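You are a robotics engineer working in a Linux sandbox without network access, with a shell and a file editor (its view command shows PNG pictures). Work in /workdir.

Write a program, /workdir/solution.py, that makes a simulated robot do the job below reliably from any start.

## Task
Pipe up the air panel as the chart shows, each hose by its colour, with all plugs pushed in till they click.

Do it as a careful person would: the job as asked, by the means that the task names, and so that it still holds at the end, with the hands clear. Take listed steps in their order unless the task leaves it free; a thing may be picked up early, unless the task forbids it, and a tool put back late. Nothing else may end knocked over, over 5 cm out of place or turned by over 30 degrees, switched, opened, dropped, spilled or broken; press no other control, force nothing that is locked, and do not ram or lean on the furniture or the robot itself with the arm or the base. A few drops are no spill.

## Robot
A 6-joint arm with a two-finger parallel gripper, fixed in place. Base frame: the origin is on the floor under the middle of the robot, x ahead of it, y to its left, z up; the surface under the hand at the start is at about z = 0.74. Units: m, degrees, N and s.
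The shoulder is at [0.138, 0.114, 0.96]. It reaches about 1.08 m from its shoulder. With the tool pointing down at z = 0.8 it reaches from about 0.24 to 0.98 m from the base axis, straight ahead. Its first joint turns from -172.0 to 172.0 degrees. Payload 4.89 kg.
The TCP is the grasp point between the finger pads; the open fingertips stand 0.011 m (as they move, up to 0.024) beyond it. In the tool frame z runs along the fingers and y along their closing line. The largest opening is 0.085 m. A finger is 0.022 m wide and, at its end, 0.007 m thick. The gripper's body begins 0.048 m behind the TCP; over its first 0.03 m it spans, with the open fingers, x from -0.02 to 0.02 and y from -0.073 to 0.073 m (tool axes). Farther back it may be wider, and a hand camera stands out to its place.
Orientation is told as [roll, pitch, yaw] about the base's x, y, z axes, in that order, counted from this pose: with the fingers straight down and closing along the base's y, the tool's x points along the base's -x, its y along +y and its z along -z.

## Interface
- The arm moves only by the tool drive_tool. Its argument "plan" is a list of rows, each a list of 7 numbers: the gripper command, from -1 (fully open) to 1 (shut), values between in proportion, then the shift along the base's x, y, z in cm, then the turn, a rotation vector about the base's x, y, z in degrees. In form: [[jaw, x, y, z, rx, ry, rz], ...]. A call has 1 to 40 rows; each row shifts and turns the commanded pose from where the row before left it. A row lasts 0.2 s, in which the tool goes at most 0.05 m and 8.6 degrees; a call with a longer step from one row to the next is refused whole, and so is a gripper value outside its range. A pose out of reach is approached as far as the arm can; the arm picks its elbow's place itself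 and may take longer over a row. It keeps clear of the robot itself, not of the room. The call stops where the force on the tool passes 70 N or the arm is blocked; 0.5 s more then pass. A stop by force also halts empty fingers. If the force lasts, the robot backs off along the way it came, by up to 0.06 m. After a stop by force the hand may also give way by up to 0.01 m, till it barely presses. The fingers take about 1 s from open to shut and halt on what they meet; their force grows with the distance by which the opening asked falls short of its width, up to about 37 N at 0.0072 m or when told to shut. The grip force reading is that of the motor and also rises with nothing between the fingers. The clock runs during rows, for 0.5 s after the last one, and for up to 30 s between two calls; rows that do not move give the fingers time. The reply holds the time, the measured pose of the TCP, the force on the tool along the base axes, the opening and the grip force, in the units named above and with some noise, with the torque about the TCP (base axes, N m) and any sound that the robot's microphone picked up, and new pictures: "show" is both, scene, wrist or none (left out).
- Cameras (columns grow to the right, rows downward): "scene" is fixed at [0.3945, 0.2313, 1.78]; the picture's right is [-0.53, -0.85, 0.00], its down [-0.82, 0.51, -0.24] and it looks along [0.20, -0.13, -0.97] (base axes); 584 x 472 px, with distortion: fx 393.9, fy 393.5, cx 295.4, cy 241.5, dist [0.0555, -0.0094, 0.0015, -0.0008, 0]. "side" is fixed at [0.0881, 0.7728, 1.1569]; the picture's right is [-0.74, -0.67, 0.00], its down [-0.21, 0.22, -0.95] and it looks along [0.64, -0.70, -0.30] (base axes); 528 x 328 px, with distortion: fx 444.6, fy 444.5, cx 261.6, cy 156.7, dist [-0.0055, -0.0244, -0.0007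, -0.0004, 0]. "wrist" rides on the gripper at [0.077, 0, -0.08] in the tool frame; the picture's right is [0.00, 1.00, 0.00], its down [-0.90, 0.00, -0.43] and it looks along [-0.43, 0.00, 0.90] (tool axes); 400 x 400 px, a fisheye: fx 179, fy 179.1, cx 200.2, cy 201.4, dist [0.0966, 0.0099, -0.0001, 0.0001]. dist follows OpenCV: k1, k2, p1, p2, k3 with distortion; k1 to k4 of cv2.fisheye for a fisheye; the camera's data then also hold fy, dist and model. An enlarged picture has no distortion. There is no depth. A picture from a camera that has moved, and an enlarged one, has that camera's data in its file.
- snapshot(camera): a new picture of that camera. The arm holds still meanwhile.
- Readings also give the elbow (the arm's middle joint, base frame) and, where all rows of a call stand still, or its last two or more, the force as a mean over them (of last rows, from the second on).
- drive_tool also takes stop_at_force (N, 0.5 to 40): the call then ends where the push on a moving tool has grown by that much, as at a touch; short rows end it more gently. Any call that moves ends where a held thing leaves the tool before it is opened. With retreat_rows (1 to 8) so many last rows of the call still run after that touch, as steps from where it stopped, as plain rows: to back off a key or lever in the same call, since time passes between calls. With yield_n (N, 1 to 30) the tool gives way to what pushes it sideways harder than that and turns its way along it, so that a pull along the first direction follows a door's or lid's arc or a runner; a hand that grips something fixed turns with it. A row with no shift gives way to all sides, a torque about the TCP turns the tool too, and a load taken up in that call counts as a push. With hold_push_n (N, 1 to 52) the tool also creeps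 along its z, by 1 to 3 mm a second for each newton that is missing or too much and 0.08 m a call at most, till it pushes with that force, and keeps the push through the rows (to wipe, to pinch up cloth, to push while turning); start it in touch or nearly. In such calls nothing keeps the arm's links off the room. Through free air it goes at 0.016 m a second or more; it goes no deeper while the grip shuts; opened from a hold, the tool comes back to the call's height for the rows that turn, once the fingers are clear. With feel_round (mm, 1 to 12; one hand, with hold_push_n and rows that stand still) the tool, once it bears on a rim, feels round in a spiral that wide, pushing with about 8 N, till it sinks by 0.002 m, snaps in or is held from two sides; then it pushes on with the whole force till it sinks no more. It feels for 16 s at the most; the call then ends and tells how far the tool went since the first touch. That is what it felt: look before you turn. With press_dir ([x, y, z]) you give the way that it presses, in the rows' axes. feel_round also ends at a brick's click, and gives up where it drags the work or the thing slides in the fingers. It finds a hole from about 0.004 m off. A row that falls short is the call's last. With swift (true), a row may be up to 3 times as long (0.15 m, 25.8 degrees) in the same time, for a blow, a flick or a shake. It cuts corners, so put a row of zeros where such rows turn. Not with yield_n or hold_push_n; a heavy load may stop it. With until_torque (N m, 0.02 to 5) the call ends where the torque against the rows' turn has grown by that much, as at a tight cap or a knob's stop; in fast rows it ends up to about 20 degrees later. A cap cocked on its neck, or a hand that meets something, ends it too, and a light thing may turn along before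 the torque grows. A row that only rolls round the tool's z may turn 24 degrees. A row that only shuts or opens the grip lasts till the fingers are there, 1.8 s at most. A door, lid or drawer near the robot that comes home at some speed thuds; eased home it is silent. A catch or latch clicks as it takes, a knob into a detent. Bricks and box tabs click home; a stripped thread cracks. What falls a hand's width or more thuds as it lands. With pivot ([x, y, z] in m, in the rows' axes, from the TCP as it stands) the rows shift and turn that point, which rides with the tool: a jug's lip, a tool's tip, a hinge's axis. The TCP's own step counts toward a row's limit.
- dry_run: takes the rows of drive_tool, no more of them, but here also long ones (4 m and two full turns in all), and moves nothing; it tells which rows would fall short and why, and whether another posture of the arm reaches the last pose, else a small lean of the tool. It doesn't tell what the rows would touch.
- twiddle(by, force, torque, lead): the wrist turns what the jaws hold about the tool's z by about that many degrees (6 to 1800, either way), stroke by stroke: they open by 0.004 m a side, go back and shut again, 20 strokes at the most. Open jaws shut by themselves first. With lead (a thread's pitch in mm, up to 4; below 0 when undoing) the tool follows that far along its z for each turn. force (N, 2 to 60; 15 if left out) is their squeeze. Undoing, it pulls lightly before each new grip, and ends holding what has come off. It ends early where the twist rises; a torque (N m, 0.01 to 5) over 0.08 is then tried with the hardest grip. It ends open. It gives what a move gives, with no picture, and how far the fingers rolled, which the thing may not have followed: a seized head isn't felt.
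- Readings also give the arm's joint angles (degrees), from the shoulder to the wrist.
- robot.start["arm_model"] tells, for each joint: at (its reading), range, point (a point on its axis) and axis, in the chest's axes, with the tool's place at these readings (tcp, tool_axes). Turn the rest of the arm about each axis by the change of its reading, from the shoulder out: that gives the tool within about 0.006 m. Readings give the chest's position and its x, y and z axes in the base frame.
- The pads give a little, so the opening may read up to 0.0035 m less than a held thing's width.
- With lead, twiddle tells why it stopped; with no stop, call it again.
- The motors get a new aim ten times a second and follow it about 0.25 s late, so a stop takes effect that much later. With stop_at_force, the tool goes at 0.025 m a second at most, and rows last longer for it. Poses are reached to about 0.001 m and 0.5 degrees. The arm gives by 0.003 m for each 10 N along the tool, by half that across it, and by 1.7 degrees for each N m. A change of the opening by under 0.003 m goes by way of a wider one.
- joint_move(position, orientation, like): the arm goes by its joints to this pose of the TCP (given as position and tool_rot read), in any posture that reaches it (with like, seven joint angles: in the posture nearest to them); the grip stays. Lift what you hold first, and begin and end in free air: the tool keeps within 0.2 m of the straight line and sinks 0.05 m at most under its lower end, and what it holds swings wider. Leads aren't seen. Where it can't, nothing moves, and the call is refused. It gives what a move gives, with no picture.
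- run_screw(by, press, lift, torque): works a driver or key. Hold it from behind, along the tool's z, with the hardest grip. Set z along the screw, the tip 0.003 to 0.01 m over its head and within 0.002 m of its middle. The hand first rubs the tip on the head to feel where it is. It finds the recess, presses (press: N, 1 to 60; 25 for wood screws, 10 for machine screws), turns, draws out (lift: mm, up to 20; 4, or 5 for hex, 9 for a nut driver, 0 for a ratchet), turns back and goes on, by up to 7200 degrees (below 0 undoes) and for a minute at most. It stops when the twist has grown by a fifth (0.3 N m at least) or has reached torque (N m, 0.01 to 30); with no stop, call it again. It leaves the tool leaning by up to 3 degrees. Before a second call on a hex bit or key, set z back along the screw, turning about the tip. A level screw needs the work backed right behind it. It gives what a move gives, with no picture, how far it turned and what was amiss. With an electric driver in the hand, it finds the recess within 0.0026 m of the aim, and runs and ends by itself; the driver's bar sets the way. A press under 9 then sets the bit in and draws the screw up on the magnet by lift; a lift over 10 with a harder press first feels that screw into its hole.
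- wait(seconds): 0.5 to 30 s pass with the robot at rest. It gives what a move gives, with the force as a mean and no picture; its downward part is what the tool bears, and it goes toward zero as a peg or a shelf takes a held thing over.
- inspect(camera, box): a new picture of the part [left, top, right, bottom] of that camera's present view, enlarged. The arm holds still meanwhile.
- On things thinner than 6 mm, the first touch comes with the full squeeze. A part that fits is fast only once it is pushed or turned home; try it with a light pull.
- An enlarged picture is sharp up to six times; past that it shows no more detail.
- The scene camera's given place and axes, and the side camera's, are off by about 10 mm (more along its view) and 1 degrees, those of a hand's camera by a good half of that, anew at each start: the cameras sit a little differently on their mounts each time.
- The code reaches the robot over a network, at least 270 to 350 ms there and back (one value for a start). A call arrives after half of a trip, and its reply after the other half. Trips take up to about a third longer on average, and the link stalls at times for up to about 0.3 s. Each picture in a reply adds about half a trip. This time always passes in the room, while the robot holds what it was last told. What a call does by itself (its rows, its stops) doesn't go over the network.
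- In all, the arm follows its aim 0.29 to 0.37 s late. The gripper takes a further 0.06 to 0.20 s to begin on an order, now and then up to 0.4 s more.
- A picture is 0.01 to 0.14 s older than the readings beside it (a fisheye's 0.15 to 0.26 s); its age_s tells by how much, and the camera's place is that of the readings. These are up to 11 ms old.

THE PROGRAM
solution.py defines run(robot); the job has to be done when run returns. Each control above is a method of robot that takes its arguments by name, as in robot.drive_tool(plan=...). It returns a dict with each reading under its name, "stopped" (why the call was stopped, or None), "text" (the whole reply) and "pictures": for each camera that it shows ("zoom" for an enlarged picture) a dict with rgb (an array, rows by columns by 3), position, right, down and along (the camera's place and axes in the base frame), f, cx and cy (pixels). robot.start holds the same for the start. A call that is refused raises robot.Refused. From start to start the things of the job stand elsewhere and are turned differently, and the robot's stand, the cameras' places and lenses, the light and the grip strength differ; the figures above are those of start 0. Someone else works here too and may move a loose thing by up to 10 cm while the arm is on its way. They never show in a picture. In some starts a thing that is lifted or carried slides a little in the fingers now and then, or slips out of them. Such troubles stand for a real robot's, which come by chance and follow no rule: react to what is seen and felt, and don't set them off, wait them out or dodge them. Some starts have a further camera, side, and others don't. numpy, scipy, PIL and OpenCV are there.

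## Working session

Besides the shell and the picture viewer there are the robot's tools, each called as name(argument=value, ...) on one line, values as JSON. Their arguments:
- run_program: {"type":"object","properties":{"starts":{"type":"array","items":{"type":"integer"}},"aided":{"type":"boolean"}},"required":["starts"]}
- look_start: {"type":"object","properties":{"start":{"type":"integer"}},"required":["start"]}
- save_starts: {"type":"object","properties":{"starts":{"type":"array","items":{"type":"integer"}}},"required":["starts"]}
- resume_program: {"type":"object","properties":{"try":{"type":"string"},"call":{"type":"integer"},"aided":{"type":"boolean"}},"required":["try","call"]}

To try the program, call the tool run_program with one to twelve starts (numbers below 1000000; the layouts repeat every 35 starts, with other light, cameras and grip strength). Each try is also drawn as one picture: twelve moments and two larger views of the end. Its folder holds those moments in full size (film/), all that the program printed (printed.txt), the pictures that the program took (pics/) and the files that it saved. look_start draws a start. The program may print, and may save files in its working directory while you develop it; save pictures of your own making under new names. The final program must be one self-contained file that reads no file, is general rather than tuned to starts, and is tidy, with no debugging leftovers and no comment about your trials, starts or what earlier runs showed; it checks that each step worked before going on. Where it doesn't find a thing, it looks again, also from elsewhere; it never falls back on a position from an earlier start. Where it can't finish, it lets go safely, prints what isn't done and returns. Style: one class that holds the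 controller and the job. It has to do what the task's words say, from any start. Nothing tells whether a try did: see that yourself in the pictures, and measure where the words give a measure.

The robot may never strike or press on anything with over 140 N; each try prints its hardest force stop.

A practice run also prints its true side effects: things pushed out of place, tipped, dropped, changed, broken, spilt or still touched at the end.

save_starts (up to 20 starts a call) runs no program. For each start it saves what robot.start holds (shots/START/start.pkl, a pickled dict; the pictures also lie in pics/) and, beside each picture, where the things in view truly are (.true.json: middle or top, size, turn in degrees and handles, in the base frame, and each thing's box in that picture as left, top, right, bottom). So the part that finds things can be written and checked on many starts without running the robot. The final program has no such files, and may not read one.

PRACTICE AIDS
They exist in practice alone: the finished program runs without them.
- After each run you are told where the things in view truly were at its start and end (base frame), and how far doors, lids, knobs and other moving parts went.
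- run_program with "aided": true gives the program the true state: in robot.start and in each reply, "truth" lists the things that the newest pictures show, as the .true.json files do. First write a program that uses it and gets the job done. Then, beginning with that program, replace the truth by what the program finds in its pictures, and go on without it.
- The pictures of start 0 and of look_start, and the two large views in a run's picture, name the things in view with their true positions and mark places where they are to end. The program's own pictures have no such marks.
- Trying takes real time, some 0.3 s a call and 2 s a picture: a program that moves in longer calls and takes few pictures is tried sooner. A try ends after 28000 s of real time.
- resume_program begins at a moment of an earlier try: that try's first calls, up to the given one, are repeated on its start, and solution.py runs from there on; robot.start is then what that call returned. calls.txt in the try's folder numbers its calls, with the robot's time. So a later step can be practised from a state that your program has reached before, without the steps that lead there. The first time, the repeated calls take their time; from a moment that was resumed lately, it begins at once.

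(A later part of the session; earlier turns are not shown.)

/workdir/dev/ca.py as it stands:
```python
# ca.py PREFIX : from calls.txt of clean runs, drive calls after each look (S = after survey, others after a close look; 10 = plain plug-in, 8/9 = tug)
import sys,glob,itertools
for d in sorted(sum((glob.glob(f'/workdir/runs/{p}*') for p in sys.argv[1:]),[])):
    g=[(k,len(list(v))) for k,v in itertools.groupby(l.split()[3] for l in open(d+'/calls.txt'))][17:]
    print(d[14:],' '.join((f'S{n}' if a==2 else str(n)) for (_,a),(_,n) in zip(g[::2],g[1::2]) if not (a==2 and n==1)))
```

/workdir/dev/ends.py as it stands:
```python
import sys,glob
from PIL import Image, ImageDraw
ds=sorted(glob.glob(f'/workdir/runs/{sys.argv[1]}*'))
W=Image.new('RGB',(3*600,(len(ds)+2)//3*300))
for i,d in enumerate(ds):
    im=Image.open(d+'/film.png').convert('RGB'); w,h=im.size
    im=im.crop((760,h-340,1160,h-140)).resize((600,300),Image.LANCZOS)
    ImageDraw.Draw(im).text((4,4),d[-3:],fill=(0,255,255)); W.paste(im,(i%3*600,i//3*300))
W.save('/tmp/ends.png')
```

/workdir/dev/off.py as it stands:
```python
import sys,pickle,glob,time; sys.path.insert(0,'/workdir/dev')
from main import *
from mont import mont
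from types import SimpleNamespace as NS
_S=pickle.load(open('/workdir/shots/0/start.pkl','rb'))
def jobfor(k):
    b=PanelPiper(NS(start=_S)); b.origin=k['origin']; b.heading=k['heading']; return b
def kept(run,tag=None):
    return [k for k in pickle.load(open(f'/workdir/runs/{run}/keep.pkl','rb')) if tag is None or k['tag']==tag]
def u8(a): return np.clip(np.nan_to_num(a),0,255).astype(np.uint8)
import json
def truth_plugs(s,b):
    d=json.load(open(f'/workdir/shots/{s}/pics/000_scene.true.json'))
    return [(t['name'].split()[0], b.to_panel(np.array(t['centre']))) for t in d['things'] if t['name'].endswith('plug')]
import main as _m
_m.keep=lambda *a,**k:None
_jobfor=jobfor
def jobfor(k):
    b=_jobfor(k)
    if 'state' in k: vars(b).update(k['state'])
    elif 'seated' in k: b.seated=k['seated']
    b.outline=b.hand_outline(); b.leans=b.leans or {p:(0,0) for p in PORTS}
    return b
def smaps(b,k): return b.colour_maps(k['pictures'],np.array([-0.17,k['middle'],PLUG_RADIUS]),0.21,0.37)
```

run_program(starts=[630,632,633,635,636,637,638,639,640,641,642,644])

```text
start 630: the program ran to its end; ended at 875 s after 346 calls; force stops 0; side effects: none; picture: runs/041_start630/film.png
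truly, at the start (base frame, m): black air hose middle [0.699, 0.522, 0.746]; black hose plug middle [0.647, 0.402, 0.747], turned 149.0 degrees; black hose plug middle [0.702, 0.39, 0.747], turned -9.0 degrees; black air hose middle [0.685, 0.45, 0.743]; black hose plug middle [0.66, 0.313, 0.747], turned -3.0 degrees; black hose plug middle [0.717, 0.315, 0.747], turned 7.0 degrees; blue air hose middle [0.727, -0.117, 0.742]; blue hose plug middle [0.658, 0.003, 0.747], turned 5.0 degrees; blue hose plug middle [0.712, 0.021, 0.747], turned -132.0 degrees; white air hose middle [0.584, 0.051, 0.743]; white hose plug middle [0.539, 0.126, 0.747], turned -41.0 degrees; white hose plug middle [0.594, 0.138, 0.747], turned -107.0 degrees; blue air hose middle [0.732, -0.26, 0.743]; blue hose plug middle [0.672, -0.136, 0.747], turned -161.0 degrees; blue hose plug middle [0.726, -0.121, 0.747], turned -174.0 degrees; red air hose middle [0.704, 0.239, 0.746]
truly, at the end (base frame, m): black air hose middle [0.706, 0.304, 0.768]; black hose plug middle [0.773, 0.141, 0.781], turned 67.0 degrees; black hose plug middle [0.774, 0.47, 0.78], turned 83.0 degrees; black air hose middle [0.652, 0.299, 0.756]; black hose plug middle [0.774, 0.183, 0.78], turned -97.0 degrees; black hose plug middle [0.774, 0.395, 0.78], turned 99.0 degrees; blue air hose middle [0.704, -0.083, 0.765]; blue hose plug middle [0.774, 0.099, 0.78], turned 88.0 degrees; blue hose plug middle [0.774, -0.245, 0.78], turned -90.0 degrees; white air hose middle [0.695, -0.004, 0.772]; white hose plug middle [0.774, 0.057, 0.78], turned 91.0 degrees; white hose plug middle [0.774, -0.065, 0.78], turned -91.0 degrees; blue air hose middle [0.644, -0.066, 0.757]; blue hose plug middle [0.774, 0.015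, 0.78], turned 69.0 degrees; blue hose plug middle [0.774, -0.14, 0.78], turned -90.0 degrees; red air hose middle [0.719, 0.26, 0.756]
All hoses are plugged in.

start 632: the program ran to its end; ended at 511 s after 193 calls; force stops 0; side effects: none; picture: runs/041_start632/film.png
truly, at the start (base frame, m): black air hose middle [0.608, 0.493, 0.743]; black hose plug middle [0.55, 0.369, 0.747], turned -14.0 degrees; black hose plug middle [0.604, 0.354, 0.747], turned -14.0 degrees; black air hose middle [0.653, 0.583, 0.743]; black hose plug middle [0.655, 0.446, 0.748], turned -55.0 degrees; black hose plug middle [0.709, 0.455, 0.747], turned 18.0 degrees; blue air hose middle [0.629, -0.013, 0.742]; blue hose plug middle [0.615, 0.121, 0.747], turned -155.0 degrees; blue hose plug middle [0.67, 0.122, 0.747], turned -175.0 degrees; white air hose middle [0.58, 0.154, 0.743]; white hose plug middle [0.544, 0.23, 0.747], turned -36.0 degrees; white hose plug middle [0.599, 0.241, 0.747], turned -145.0 degrees; blue air hose middle [0.738, -0.145, 0.742]; blue hose plug middle [0.668, -0.026, 0.747], turned -150.0 degrees; blue hose plug middle [0.721, -0.008, 0.747], turned -152.0 degrees; red air hose middle [0.706, 0.338, 0.746]
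truly, at the end (base frame, m): black air hose middle [0.682, 0.397, 0.768]; black hose plug middle [0.774, 0.241, 0.78], turned 82.0 degrees; black hose plug middle [0.774, 0.57, 0.78], turned -90.0 degrees; black air hose middle [0.676, 0.424, 0.762]; black hose plug middle [0.774, 0.283, 0.78], turned 87.0 degrees; black hose plug middle [0.774, 0.495, 0.78], turned 113.0 degrees; blue air hose middle [0.675, 0.028, 0.759]; blue hose plug middle [0.774, 0.199, 0.78], turned 89.0 degrees; blue hose plug middle [0.774, -0.145, 0.78], turned 88.0 degrees; white air hose middle [0.696, 0.099, 0.768]; white hose plug middle [0.774, 0.157, 0.78], turned 89.0 degrees; white hose plug middle [0.774, 0.035, 0.78], turned 77.0 degrees; blue air hose middle [0.643, 0.036, 0.758]; blue hose plug middle [0.774, 0.115, 0.78], turned 21.0 degrees; blue hose plug middle [0.774, -0.04, 0.78], turned 90.0 degrees; red air hose middle [0.719, 0.361, 0.757]
All hoses are plugged in.

start 633: the program ran to its end; ended at 555 s after 207 calls; force stops 0; side effects: none; picture: runs/041_start633/film.png
truly, at the start (base frame, m): black air hose middle [0.63, 0.57, 0.743]; black hose plug middle [0.637, 0.43, 0.747], turned 35.0 degrees; black hose plug middle [0.693, 0.447, 0.747], turned -44.0 degrees; black air hose middle [0.692, 0.455, 0.742]; black hose plug middle [0.633, 0.329, 0.747], turned 3.0 degrees; black hose plug middle [0.687, 0.316, 0.747], turned 8.0 degrees; blue air hose middle [0.599, -0.094, 0.742]; blue hose plug middle [0.568, 0.041, 0.747], turned -168.0 degrees; blue hose plug middle [0.624, 0.042, 0.747], turned -169.0 degrees; white air hose middle [0.604, 0.151, 0.743]; white hose plug middle [0.587, 0.237, 0.747], turned -60.0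 degrees; white hose plug middle [0.642, 0.23, 0.747], turned -125.0 degrees; blue air hose middle [0.694, -0.212, 0.742]; blue hose plug middle [0.683, -0.074, 0.747], turned -176.0 degrees; blue hose plug middle [0.739, -0.081, 0.747], turned -177.0 degrees; red air hose middle [0.751, 0.249, 0.751]
truly, at the end (base frame, m): black air hose middle [0.65, 0.344, 0.755]; black hose plug middle [0.774, 0.233, 0.78], turned -91.0 degrees; black hose plug middle [0.774, 0.445, 0.78], turned 97.0 degrees; black air hose middle [0.67, 0.355, 0.76]; black hose plug middle [0.774, 0.191, 0.78], turned -178.0 degrees; black hose plug middle [0.774, 0.52, 0.78], turned 148.0 degrees; blue air hose middle [0.674, -0.023, 0.76]; blue hose plug middle [0.774, 0.149, 0.78], turned 95.0 degrees; blue hose plug middle [0.774, -0.195, 0.78], turned -95.0 degrees; white air hose middle [0.697, 0.045, 0.765]; white hose plug middle [0.774, 0.107, 0.78], turned 90.0 degrees; white hose plug middle [0.774, -0.015, 0.78], turned 96.0 degrees; blue air hose middle [0.644, -0.012, 0.756]; blue hose plug middle [0.774, 0.065, 0.78], turned -84.0 degrees; blue hose plug middle [0.774, -0.09, 0.78], turned -94.0 degrees; red air hose middle [0.719, 0.307, 0.767]
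All hoses are plugged in.

start 635: the program ran to its end; ended at 619 s after 243 calls; force stops 0; side effects: none; picture: runs/041_start635/film.png
truly, at the start (base frame, m): black air hose middle [0.537, 0.628, 0.742]; black hose plug middle [0.541, 0.49, 0.747], turned 21.0 degrees; black hose plug middle [0.596, 0.503, 0.747], turned 24.0 degrees; black air hose middle [0.637, 0.617, 0.742]; black hose plug middle [0.645, 0.479, 0.747], turned 22.0 degrees; black hose plug middle [0.699, 0.493, 0.747], turned 25.0 degrees; blue air hose middle [0.675, 0.015, 0.742]; blue hose plug middle [0.66, 0.153, 0.747], turned -167.0 degrees; blue hose plug middle [0.716, 0.148, 0.747], turned -32.0 degrees; white air hose middle [0.62, 0.177, 0.743]; white hose plug middle [0.583, 0.256, 0.747], turned -98.0 degrees; white hose plug middle [0.638, 0.262, 0.747], turned -67.0 degrees; blue air hose middle [0.744, -0.062, 0.743]; blue hose plug middle [0.694, 0.068, 0.748], turned 100.0 degrees; blue hose plug middle [0.751, 0.077, 0.747], turned -141.0 degrees; red air hose middle [0.722, 0.381, 0.746]
truly, at the end (base frame, m): black air hose middle [0.669, 0.456, 0.761]; black hose plug middle [0.774, 0.291, 0.78], turned -89.0 degrees; black hose plug middle [0.774, 0.62, 0.78], turned -93.0 degrees; black air hose middle [0.649, 0.439, 0.756]; black hose plug middle [0.774, 0.333, 0.78], turned 90.0 degrees; black hose plug middle [0.774, 0.545, 0.78], turned -128.0 degrees; blue air hose middle [0.675, 0.077, 0.76]; blue hose plug middle [0.773, 0.249, 0.781], turned 54.0 degrees; blue hose plug middle [0.774, -0.095, 0.78], turned -93.0 degrees; white air hose middle [0.695, 0.145, 0.77]; white hose plug middle [0.774, 0.207, 0.78], turned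 89.0 degrees; white hose plug middle [0.774, 0.085, 0.78], turned -106.0 degrees; blue air hose middle [0.645, 0.076, 0.756]; blue hose plug middle [0.774, 0.165, 0.78], turned -93.0 degrees; blue hose plug middle [0.774, 0.01, 0.78], turned -90.0 degrees; red air hose middle [0.719, 0.413, 0.758]
All hoses are plugged in.

start 636: the program ran to its end; ended at 535 s after 195 calls; force stops 0; side effects: none; picture: runs/041_start636/film.png
truly, at the start (base frame, m): black air hose middle [0.605, 0.52, 0.742]; black hose plug middle [0.579, 0.384, 0.747], turned 8.0 degrees; black hose plug middle [0.635, 0.385, 0.747], turned 11.0 degrees; black air hose middle [0.722, 0.434, 0.742]; black hose plug middle [0.685, 0.301, 0.747], turned 4.0 degrees; black hose plug middle [0.741, 0.297, 0.747], turned 6.0 degrees; blue air hose middle [0.638, -0.163, 0.742]; blue hose plug middle [0.601, -0.029, 0.747], turned -163.0 degrees; blue hose plug middle [0.657, -0.025, 0.747], turned -167.0 degrees; white air hose middle [0.643, 0.125, 0.743]; white hose plug middle [0.638, 0.212, 0.747], turned -68.0 degrees; white hose plug middle [0.692, 0.197, 0.747], turned -134.0 degrees; blue air hose middle [0.708, -0.055, 0.742]; blue hose plug middle [0.624, 0.058, 0.747], turned -150.0 degrees; blue hose plug middle [0.677, 0.077, 0.747], turned -156.0 degrees; red air hose middle [0.781, 0.272, 0.746]
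truly, at the end (base frame, m): black air hose middle [0.719, 0.356, 0.761]; black hose plug middle [0.824, 0.191, 0.78], turned -97.0 degrees; black hose plug middle [0.824, 0.52, 0.78], turned -89.0 degrees; black air hose middle [0.699, 0.34, 0.755]; black hose plug middle [0.824, 0.233, 0.78], turned -90.0 degrees; black hose plug middle [0.824, 0.445, 0.78], turned -100.0 degrees; blue air hose middle [0.724, -0.023, 0.763]; blue hose plug middle [0.824, 0.149, 0.78], turned -65.0 degrees; blue hose plug middle [0.824, -0.195, 0.78], turned -123.0 degrees; white air hose middle [0.747, 0.045, 0.764]; white hose plug middle [0.824, 0.107, 0.78], turned 90.0 degrees; white hose plug middle [0.824, -0.015, 0.78], turned -109.0 degrees; blue air hose middle [0.697, -0.031, 0.756]; blue hose plug middle [0.824, 0.065, 0.78], turned -94.0 degrees; blue hose plug middle [0.824, -0.09, 0.78], turned -91.0 degrees; red air hose middle [0.768, 0.312, 0.759]
All hoses are plugged in.

start 637: the program ran to its end; ended at 509 s after 181 calls; force stops 0; side effects: none; picture: runs/041_start637/film.png
truly, at the start (base frame, m): black air hose middle [0.584, 0.475, 0.742]; black hose plug middle [0.579, 0.336, 0.747], turned 18.0 degrees; black hose plug middle [0.634, 0.346, 0.747], turned 19.0 degrees; black air hose middle [0.763, 0.432, 0.742]; black hose plug middle [0.689, 0.315, 0.747], turned -13.0 degrees; black hose plug middle [0.741, 0.295, 0.747], turned -11.0 degrees; blue air hose middle [0.644, -0.045, 0.742]; blue hose plug middle [0.684, 0.082, 0.747], turned 163.0 degrees; blue hose plug middle [0.737, 0.061, 0.747], turned 167.0 degrees; white air hose middle [0.652, 0.15, 0.743]; white hose plug middle [0.615, 0.229, 0.747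], turned -45.0 degrees; white hose plug middle [0.671, 0.235, 0.747], turned -111.0 degrees; blue air hose middle [0.764, -0.154, 0.742]; blue hose plug middle [0.686, -0.04, 0.747], turned -11.0 degrees; blue hose plug middle [0.738, -0.018, 0.747], turned -150.0 degrees; red air hose middle [0.769, 0.271, 0.746]
truly, at the end (base frame, m): black air hose middle [0.72, 0.356, 0.761]; black hose plug middle [0.824, 0.191, 0.78], turned 97.0 degrees; black hose plug middle [0.824, 0.52, 0.78], turned -91.0 degrees; black air hose middle [0.699, 0.339, 0.756]; black hose plug middle [0.824, 0.233, 0.78], turned 79.0 degrees; black hose plug middle [0.824, 0.445, 0.78], turned 95.0 degrees; blue air hose middle [0.726, -0.02, 0.759]; blue hose plug middle [0.824, 0.149, 0.78], turned 91.0 degrees; blue hose plug middle [0.824, -0.195, 0.78], turned 140.0 degrees; white air hose middle [0.746, 0.045, 0.768]; white hose plug middle [0.824, 0.107, 0.78], turned 88.0 degrees; white hose plug middle [0.824, -0.015, 0.78], turned 51.0 degrees; blue air hose middle [0.693, -0.013, 0.758]; blue hose plug middle [0.824, 0.065, 0.78], turned -76.0 degrees; blue hose plug middle [0.824, -0.09, 0.78], turned 78.0 degrees; red air hose middle [0.766, 0.314, 0.758]
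All hoses are plugged in.

start 638: the program ran to its end; ended at 570 s after 207 calls; force stops 0; side effects: none; picture: runs/041_start638/film.png
truly, at the start (base frame, m): black air hose middle [0.689, 0.528, 0.742]; black hose plug middle [0.658, 0.388, 0.747], turned 0.0 degrees; black hose plug middle [0.714, 0.397, 0.747], turned 33.0 degrees; black air hose middle [0.767, 0.597, 0.742]; black hose plug middle [0.748, 0.47, 0.747], turned 14.0 degrees; black hose plug middle [0.803, 0.454, 0.747], turned -180.0 degrees; blue air hose middle [0.632, -0.044, 0.742]; blue hose plug middle [0.666, 0.091, 0.747], turned 154.0 degrees; blue hose plug middle [0.716, 0.066, 0.747], turned 154.0 degrees; white air hose middle [0.752, 0.222, 0.743]; white hose plug middle [0.693, 0.287, 0.747], turned -12.0 degrees; white hose plug middle [0.745, 0.309, 0.747], turned -29.0 degrees; blue air hose middle [0.81, -0.155, 0.742]; blue hose plug middle [0.785, -0.018, 0.747], turned -171.0 degrees; blue hose plug middle [0.841, -0.02, 0.747], turned -172.0 degrees; red air hose middle [0.807, 0.335, 0.748]
truly, at the end (base frame, m): black air hose middle [0.77, 0.406, 0.761]; black hose plug middle [0.874, 0.241, 0.78], turned -86.0 degrees; black hose plug middle [0.874, 0.57, 0.78], turned -90.0 degrees; black air hose middle [0.749, 0.392, 0.756]; black hose plug middle [0.874, 0.283, 0.78], turned -89.0 degrees; black hose plug middle [0.874, 0.495, 0.78], turned -90.0 degrees; blue air hose middle [0.775, 0.026, 0.758]; blue hose plug middle [0.874, 0.199, 0.78], turned 81.0 degrees; blue hose plug middle [0.874, -0.145, 0.78], turned 94.0 degrees; white air hose middle [0.796, 0.095, 0.768]; white hose plug middle [0.874, 0.157, 0.78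], turned 90.0 degrees; white hose plug middle [0.874, 0.035, 0.78], turned -85.0 degrees; blue air hose middle [0.743, 0.038, 0.759]; blue hose plug middle [0.874, 0.115, 0.78], turned 93.0 degrees; blue hose plug middle [0.874, -0.04, 0.78], turned -91.0 degrees; red air hose middle [0.817, 0.366, 0.763]
All hoses are plugged in.

start 639: the program ran to its end; ended at 518 s after 193 calls; force stops 0; side effects: none; picture: runs/041_start639/film.png
truly, at the start (base frame, m): black air hose middle [0.612, 0.573, 0.742]; black hose plug middle [0.581, 0.438, 0.747], turned 6.0 degrees; black hose plug middle [0.637, 0.437, 0.747], turned 8.0 degrees; black air hose middle [0.785, 0.561, 0.742]; black hose plug middle [0.71, 0.444, 0.747], turned -14.0 degrees; black hose plug middle [0.762, 0.424, 0.747], turned -12.0 degrees; blue air hose middle [0.654, -0.039, 0.743]; blue hose plug middle [0.617, 0.11, 0.747], turned -100.0 degrees; blue hose plug middle [0.672, 0.079, 0.747], turned 9.0 degrees; white air hose middle [0.669, 0.249, 0.743]; white hose plug middle [0.636, 0.33, 0.747], turned -55.0 degrees; white hose plug middle [0.692, 0.334, 0.747], turned -119.0 degrees; blue air hose middle [0.718, -0.059, 0.743]; blue hose plug middle [0.715, 0.074, 0.747], turned -14.0 degrees; blue hose plug middle [0.771, 0.075, 0.747], turned -12.0 degrees; red air hose middle [0.765, 0.317, 0.749]
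truly, at the end (base frame, m): black air hose middle [0.72, 0.407, 0.76]; black hose plug middle [0.824, 0.241, 0.78], turned -92.0 degrees; black hose plug middle [0.824, 0.57, 0.78], turned -91.0 degrees; black air hose middle [0.7, 0.391, 0.756]; black hose plug middle [0.824, 0.283, 0.781], turned -78.0 degrees; black hose plug middle [0.824, 0.495, 0.78], turned -91.0 degrees; blue air hose middle [0.725, 0.029, 0.793]; blue hose plug middle [0.824, 0.199, 0.78], turned 103.0 degrees; blue hose plug middle [0.824, -0.145, 0.78], turned 91.0 degrees; white air hose middle [0.746, 0.095, 0.768]; white hose plug middle [0.824, 0.157, 0.78], turned 90.0 degrees; white hose plug middle [0.824, 0.035, 0.78], turned 84.0 degrees; blue air hose middle [0.711, 0.032, 0.775]; blue hose plug middle [0.824, 0.115, 0.78], turned 91.0 degrees; blue hose plug middle [0.824, -0.04, 0.78], turned -91.0 degrees; red air hose middle [0.766, 0.363, 0.76]
All hoses are plugged in.

start 640: the program ran to its end; ended at 625 s after 233 calls; force stops 0; side effects: none; picture: runs/041_start640/film.png
truly, at the start (base frame, m): black air hose middle [0.615, 0.512, 0.742]; black hose plug middle [0.618, 0.374, 0.747], turned 21.0 degrees; black hose plug middle [0.673, 0.386, 0.747], turned 23.0 degrees; black air hose middle [0.786, 0.582, 0.742]; black hose plug middle [0.73, 0.458, 0.747], turned -15.0 degrees; black hose plug middle [0.783, 0.441, 0.747], turned -12.0 degrees; blue air hose middle [0.706, -0.187, 0.744]; blue hose plug middle [0.649, -0.078, 0.747], turned -177.0 degrees; blue hose plug middle [0.721, -0.033, 0.747], turned 178.0 degrees; white air hose middle [0.657, 0.212, 0.743]; white hose plug middle [0.66, 0.299, 0.747], turned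 -74.0 degrees; white hose plug middle [0.713, 0.279, 0.747], turned -139.0 degrees; blue air hose middle [0.721, -0.103, 0.742]; blue hose plug middle [0.71, 0.031, 0.747], turned -13.0 degrees; blue hose plug middle [0.766, 0.032, 0.747], turned -137.0 degrees; red air hose middle [0.791, 0.302, 0.75]
truly, at the end (base frame, m): black air hose middle [0.72, 0.406, 0.759]; black hose plug middle [0.824, 0.241, 0.78], turned 97.0 degrees; black hose plug middle [0.824, 0.57, 0.78], turned -90.0 degrees; black air hose middle [0.699, 0.385, 0.756]; black hose plug middle [0.824, 0.283, 0.78], turned -101.0 degrees; black hose plug middle [0.824, 0.495, 0.78], turned -91.0 degrees; blue air hose middle [0.694, 0.027, 0.757]; blue hose plug middle [0.824, 0.115, 0.78], turned -80.0 degrees; blue hose plug middle [0.824, -0.04, 0.78], turned 92.0 degrees; white air hose middle [0.746, 0.095, 0.767]; white hose plug middle [0.824, 0.157, 0.78], turned 92.0 degrees; white hose plug middle [0.824, 0.035, 0.78], turned -91.0 degrees; blue air hose middle [0.723, 0.027, 0.764]; blue hose plug middle [0.824, 0.199, 0.78], turned -90.0 degrees; blue hose plug middle [0.824, -0.145, 0.78], turned -93.0 degrees; red air hose middle [0.768, 0.36, 0.764]
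All hoses are plugged in.

start 641: the program ran to its end; ended at 605 s after 235 calls; force stops 0; side effects: none; picture: runs/041_start641/film.png
truly, at the start (base frame, m): black air hose middle [0.676, 0.546, 0.743]; black hose plug middle [0.629, 0.416, 0.747], turned -8.0 degrees; black hose plug middle [0.691, 0.408, 0.747], turned 6.0 degrees; black air hose middle [0.632, 0.429, 0.742]; black hose plug middle [0.641, 0.291, 0.747], turned 19.0 degrees; black hose plug middle [0.696, 0.305, 0.747], turned 21.0 degrees; blue air hose middle [0.539, -0.235, 0.742]; blue hose plug middle [0.541, -0.097, 0.747], turned 178.0 degrees; blue hose plug middle [0.596, -0.109, 0.747], turned 177.0 degrees; white air hose middle [0.639, 0.139, 0.743]; white hose plug middle [0.627, 0.225, 0.747], turned -80.0 degrees; white hose plug middle [0.682, 0.215, 0.747], turned -176.0 degrees; blue air hose middle [0.69, -0.25, 0.742]; blue hose plug middle [0.66, -0.115, 0.747], turned -169.0 degrees; blue hose plug middle [0.716, -0.114, 0.747], turned -170.0 degrees; red air hose middle [0.726, 0.239, 0.746]
truly, at the end (base frame, m): black air hose middle [0.65, 0.302, 0.755]; black hose plug middle [0.773, 0.184, 0.78], turned 95.0 degrees; black hose plug middle [0.774, 0.395, 0.78], turned 86.0 degrees; black air hose middle [0.67, 0.305, 0.76]; black hose plug middle [0.774, 0.141, 0.78], turned 90.0 degrees; black hose plug middle [0.774, 0.47, 0.78], turned -91.0 degrees; blue air hose middle [0.673, -0.074, 0.764]; blue hose plug middle [0.774, 0.099, 0.78], turned 89.0 degrees; blue hose plug middle [0.774, -0.245, 0.78], turned 91.0 degrees; white air hose middle [0.703, -0.001, 0.775]; white hose plug middle [0.774, -0.065, 0.78],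 turned 89.0 degrees; white hose plug middle [0.774, 0.057, 0.78], turned -90.0 degrees; blue air hose middle [0.644, -0.06, 0.756]; blue hose plug middle [0.774, 0.015, 0.78], turned 83.0 degrees; blue hose plug middle [0.774, -0.14, 0.78], turned -106.0 degrees; red air hose middle [0.728, 0.257, 0.761]
All hoses are plugged in.

start 642: the program ran to its end; ended at 529 s after 193 calls; force stops 0; side effects: none; picture: runs/041_start642/film.png
truly, at the start (base frame, m): black air hose middle [0.524, 0.429, 0.743]; black hose plug middle [0.496, 0.29, 0.747], turned 179.0 degrees; black hose plug middle [0.552, 0.297, 0.747], turned 179.0 degrees; black air hose middle [0.581, 0.514, 0.743]; black hose plug middle [0.578, 0.38, 0.747], turned 12.0 degrees; black hose plug middle [0.633, 0.381, 0.747], turned 149.0 degrees; blue air hose middle [0.545, -0.127, 0.742]; blue hose plug middle [0.481, -0.004, 0.747], turned -154.0 degrees; blue hose plug middle [0.535, 0.011, 0.747], turned -155.0 degrees; white air hose middle [0.596, 0.07, 0.743]; white hose plug middle [0.532, 0.13, 0.747], turned -25.0 degrees; white hose plug middle [0.582, 0.156, 0.747], turned -90.0 degrees; blue air hose middle [0.662, -0.208, 0.742]; blue hose plug middle [0.634, -0.073, 0.747], turned -169.0 degrees; blue hose plug middle [0.69, -0.073, 0.747], turned -170.0 degrees; red air hose middle [0.693, 0.27, 0.746]
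truly, at the end (base frame, m): black air hose middle [0.632, 0.345, 0.768]; black hose plug middle [0.724, 0.191, 0.78], turned 86.0 degrees; black hose plug middle [0.724, 0.519, 0.78], turned -94.0 degrees; black air hose middle [0.623, 0.37, 0.76]; black hose plug middle [0.724, 0.233, 0.78], turned 90.0 degrees; black hose plug middle [0.724, 0.445, 0.78], turned -123.0 degrees; blue air hose middle [0.623, -0.023, 0.763]; blue hose plug middle [0.724, 0.149, 0.78], turned 85.0 degrees; blue hose plug middle [0.724, -0.195, 0.78], turned -80.0 degrees; white air hose middle [0.647, 0.045, 0.765]; white hose plug middle [0.724, 0.107, 0.78], turned 90.0 degrees; white hose plug middle [0.724, -0.015, 0.78], turned -100.0 degrees; blue air hose middle [0.594, -0.015, 0.755]; blue hose plug middle [0.724, 0.065, 0.78], turned 97.0 degrees; blue hose plug middle [0.724, -0.09, 0.78], turned -96.0 degrees; red air hose middle [0.67, 0.311, 0.756]
All hoses are plugged in.

start 644: the program ran to its end; ended at 588 s after 221 calls; force stops 0; side effects: none; picture: runs/041_start644/film.png
truly, at the start (base frame, m): black air hose middle [0.607, 0.666, 0.742]; black hose plug middle [0.613, 0.518, 0.747], turned 12.0 degrees; black hose plug middle [0.649, 0.549, 0.747], turned 4.0 degrees; black air hose middle [0.702, 0.593, 0.742]; black hose plug middle [0.707, 0.461, 0.747], turned -164.0 degrees; black hose plug middle [0.765, 0.463, 0.747], turned 28.0 degrees; blue air hose middle [0.576, -0.096, 0.742]; blue hose plug middle [0.613, 0.038, 0.747], turned 153.0 degrees; blue hose plug middle [0.663, 0.012, 0.747], turned 153.0 degrees; white air hose middle [0.677, 0.122, 0.743]; white hose plug middle [0.644, 0.203, 0.747], turned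 -49.0 degrees; white hose plug middle [0.699, 0.206, 0.747], turned -115.0 degrees; blue air hose middle [0.795, -0.026, 0.742]; blue hose plug middle [0.719, 0.078, 0.747], turned -130.0 degrees; blue hose plug middle [0.762, 0.114, 0.747], turned -134.0 degrees; red air hose middle [0.754, 0.395, 0.746]
truly, at the end (base frame, m): black air hose middle [0.721, 0.455, 0.758]; black hose plug middle [0.824, 0.291, 0.78], turned 90.0 degrees; black hose plug middle [0.824, 0.62, 0.78], turned -92.0 degrees; black air hose middle [0.699, 0.439, 0.756]; black hose plug middle [0.824, 0.333, 0.78], turned -91.0 degrees; black hose plug middle [0.824, 0.545, 0.78], turned -93.0 degrees; blue air hose middle [0.724, 0.077, 0.763]; blue hose plug middle [0.824, 0.249, 0.78], turned -91.0 degrees; blue hose plug middle [0.824, -0.095, 0.78], turned 92.0 degrees; white air hose middle [0.745, 0.146, 0.771]; white hose plug middle [0.824, 0.207, 0.78], turned -75.0 degrees; white hose plug middle [0.824, 0.085, 0.78], turned 89.0 degrees; blue air hose middle [0.695, 0.095, 0.756]; blue hose plug middle [0.824, 0.165, 0.78], turned 96.0 degrees; blue hose plug middle [0.824, 0.01, 0.78], turned -92.0 degrees; red air hose middle [0.769, 0.412, 0.759]
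All hoses are plugged in.
```

```bash
cd /workdir; python3 dev/ends.py 041; python3 dev/ca.py 041; cd dev; python3 cr.py 041_start630 L 0 15
```

```text
041_start630 1 8 10 8 8 6 6 6 6 8 10 8 10 10 10 10 10 1 8 6 6 6 10 10 6 8 10 10
041_start632 10 10 10 10 10 10 8 10 10 10 10 10
041_start633 10 10 10 10 10 10 8 10 1 8 10 10 10 10
041_start635 10 10 10 10 10 10 1 6 7 10 1 8 10 1 7 8 10 10 10
041_start636 10 10 10 10 10 10 10 10 1 8 10 10 10
041_start637 10 10 10 10 10 10 10 10 10 10 10
041_start638 10 10 10 10 10 10 8 10 10 10 10 1 8 10
041_start639 10 10 1 6 10 10 10 10 10 10 10 10 10
041_start640 1 8 10 10 8 10 10 10 8 10 10 10 10 10 1 8 10
041_start641 10 10 10 10 1 8 10 10 8 10 10 10 1 8 10 1 8 10
041_start642 10 10 10 10 10 10 8 10 10 10 10 10
041_start644 10 10 8 10 10 10 10 10 10 1 8 10 10 1 8 10
calib [2, 5, 3, 4, 4, 4, 4] 0.4 [ 3.5  5.3  3.3 10.2 -0.6 -8.4] [0.7878 0.2252 0.7403] -0.01
20
```

View /tmp/ends.png

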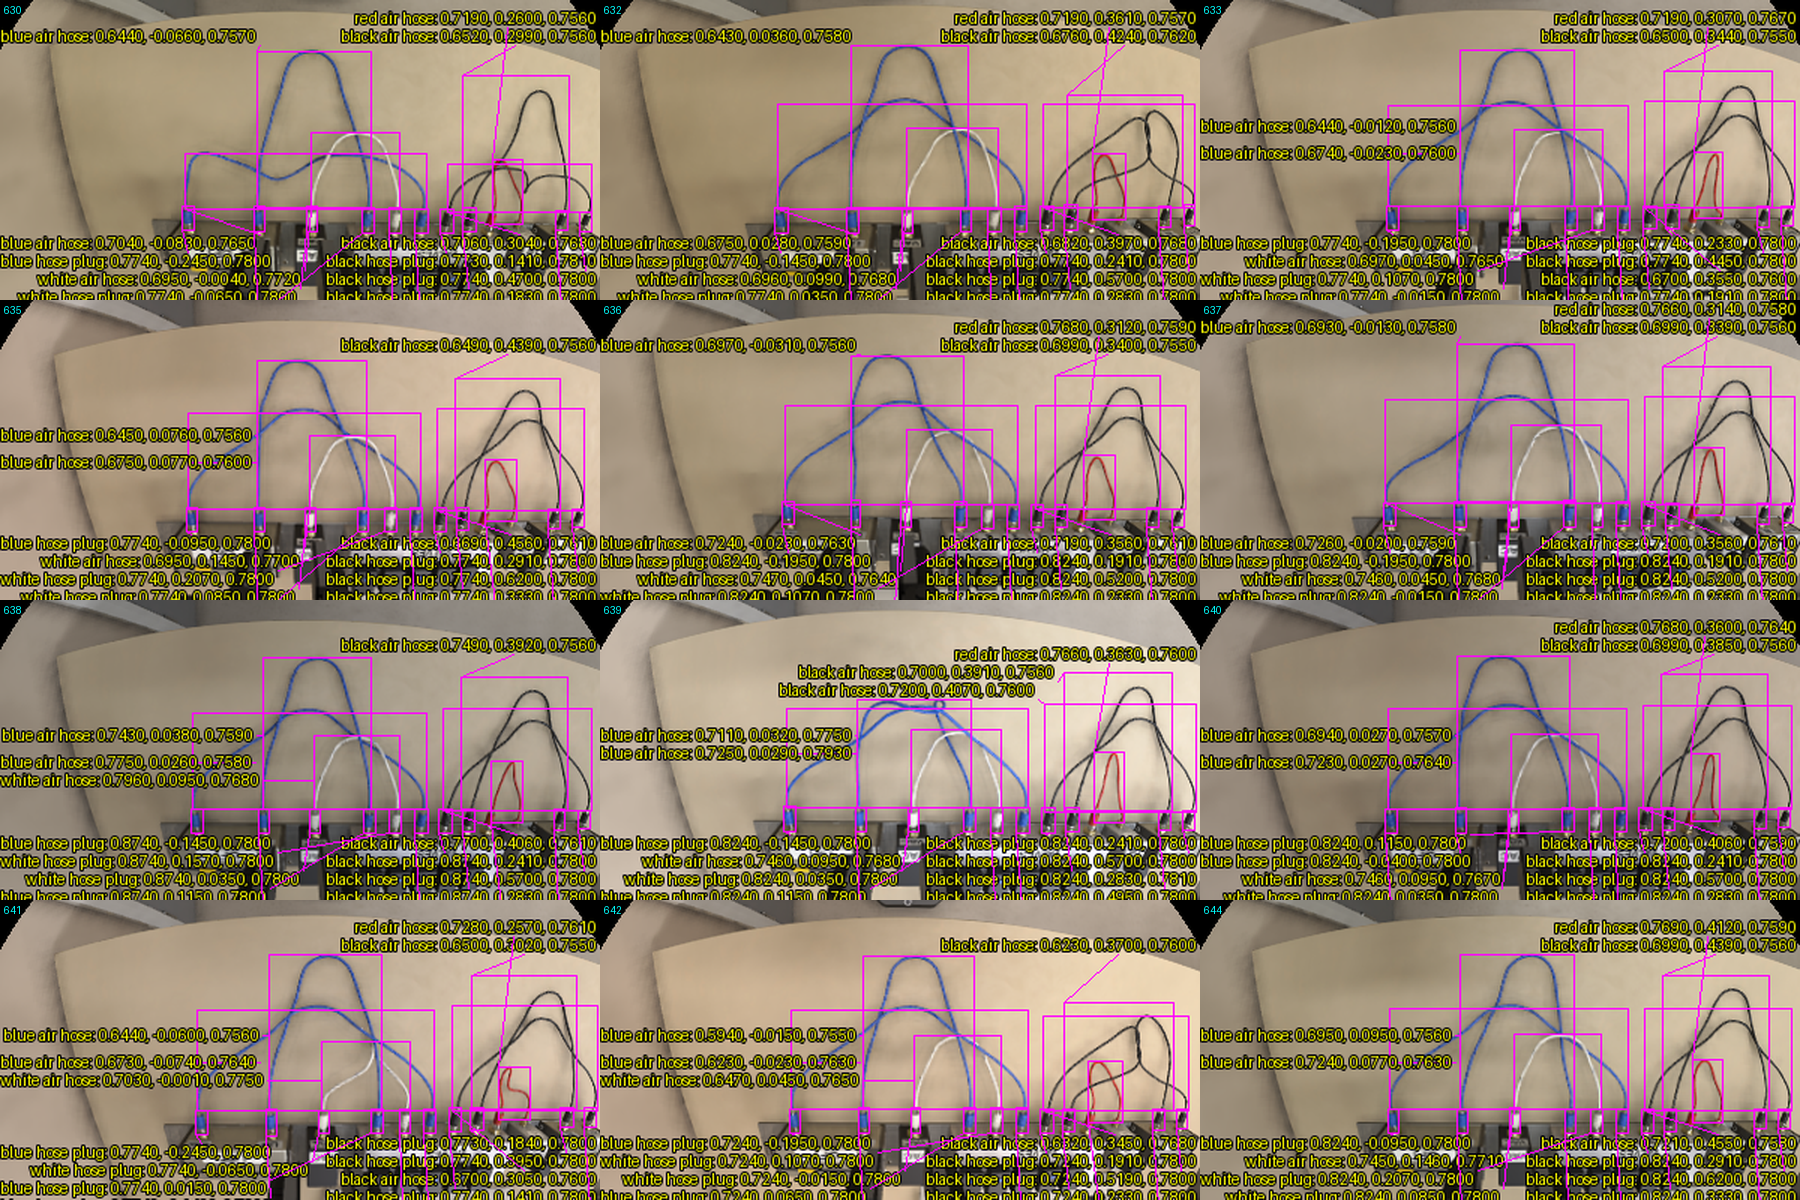

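View /tmp/cr.png

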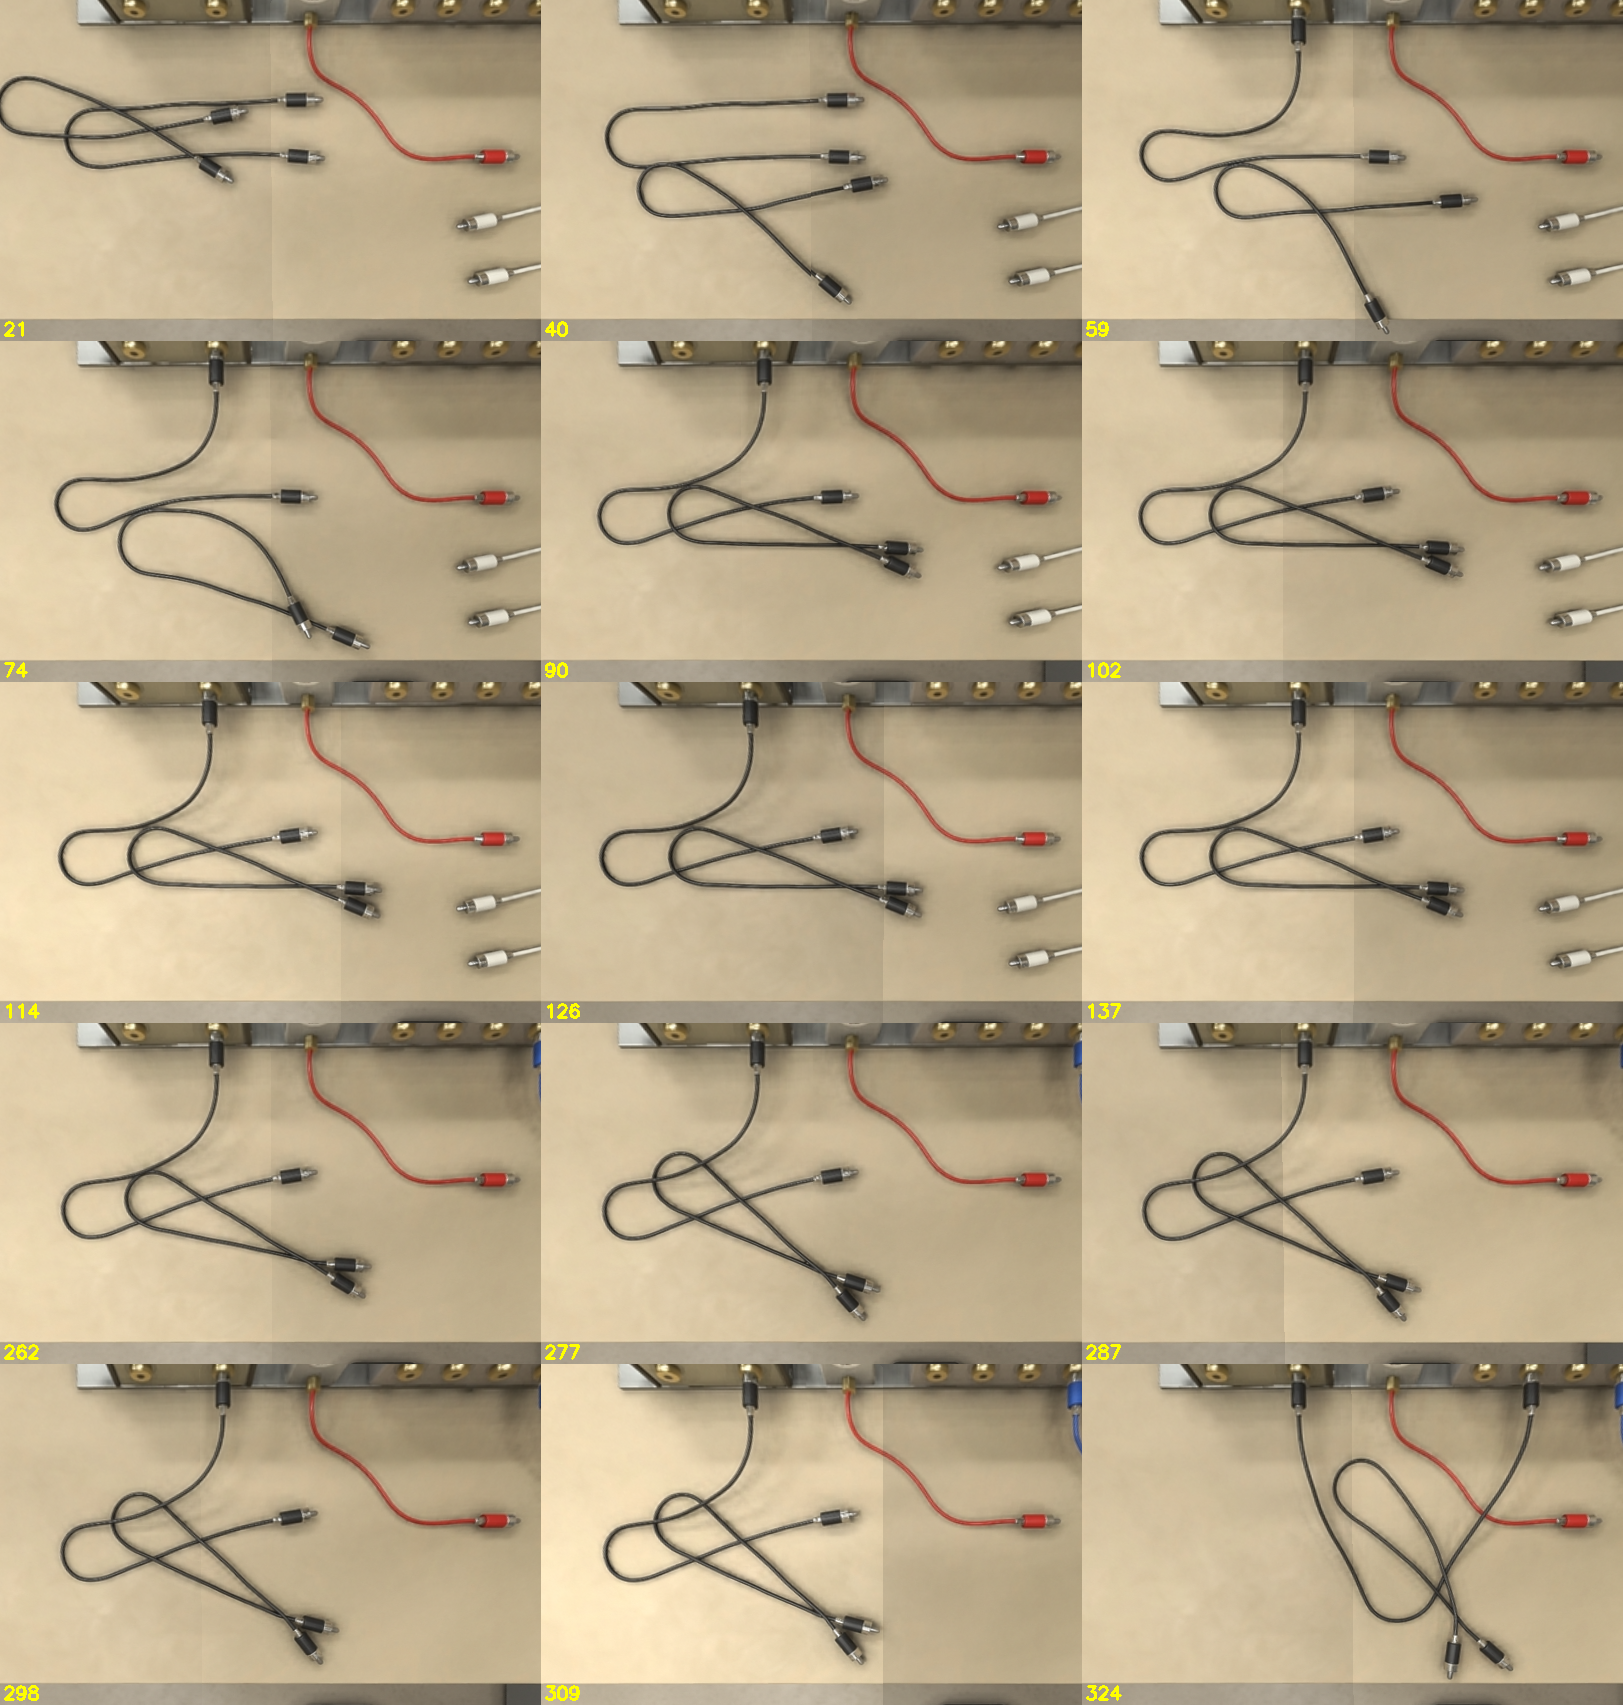

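```bash
cd /workdir; cat dev/ca.py; sed -n '66,112p' runs/041_start630/calls.txt | cut -c1-260; ls runs/041_start630
```

```text
# ca.py PREFIX : from calls.txt of clean runs, drive calls after each look (S = after survey, others after a close look; 10 = plain plug-in, 8/9 = tug)
import sys,glob,itertools
for d in sorted(sum((glob.glob(f'/workdir/runs/{p}*') for p in sys.argv[1:]),[])):
    g=[(k,len(list(v))) for k,v in itertools.groupby(l.split()[3] for l in open(d+'/calls.txt'))][17:]
    print(d[14:],' '.join((f'S{n}' if a==2 else str(n)) for (_,a),(_,n) in zip(g[::2],g[1::2]) if not (a==2 and n==1)))
66 153.3 s drive_tool
67 155.1 s drive_tool
68 158.4 s drive_tool
69 158.7 s inspect
70 159.2 s inspect
71 165.9 s drive_tool
72 166.2 s inspect
73 167.5 s drive_tool
74 169.7 s drive_tool
75 173.6 s drive_tool
76 174.7 s drive_tool
77 176.5 s drive_tool
78 180.9 s drive_tool
79 181.2 s inspect
80 181.6 s inspect
81 187.8 s drive_tool
82 188.1 s inspect
83 189.4 s drive_tool
84 191.6 s drive_tool
85 195.5 s drive_tool
86 196.7 s drive_tool
87 198.5 s drive_tool
88 202.4 s drive_tool
89 202.7 s inspect
90 203.1 s inspect
91 209.3 s drive_tool
92 209.6 s inspect
93 210.9 s drive_tool
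94 213.1 s drive_tool
95 216.8 s drive_tool
96 218.0 s drive_tool
97 219.7 s drive_tool
98 224.1 s drive_tool
99 224.3 s inspect
100 224.8 s inspect
101 230.4 s drive_tool
102 230.7 s inspect
103 232.0 s drive_tool
104 234.2 s drive_tool
105 238.0 s drive_tool
106 239.1 s drive_tool
107 240.9 s drive_tool
108 244.8 s drive_tool
109 245.1 s inspect
110 245.6 s inspect
111 250.8 s drive_tool
112 251.1 s inspect
calls.txt
film
film.png
pics
printed.txt
solution.py
```

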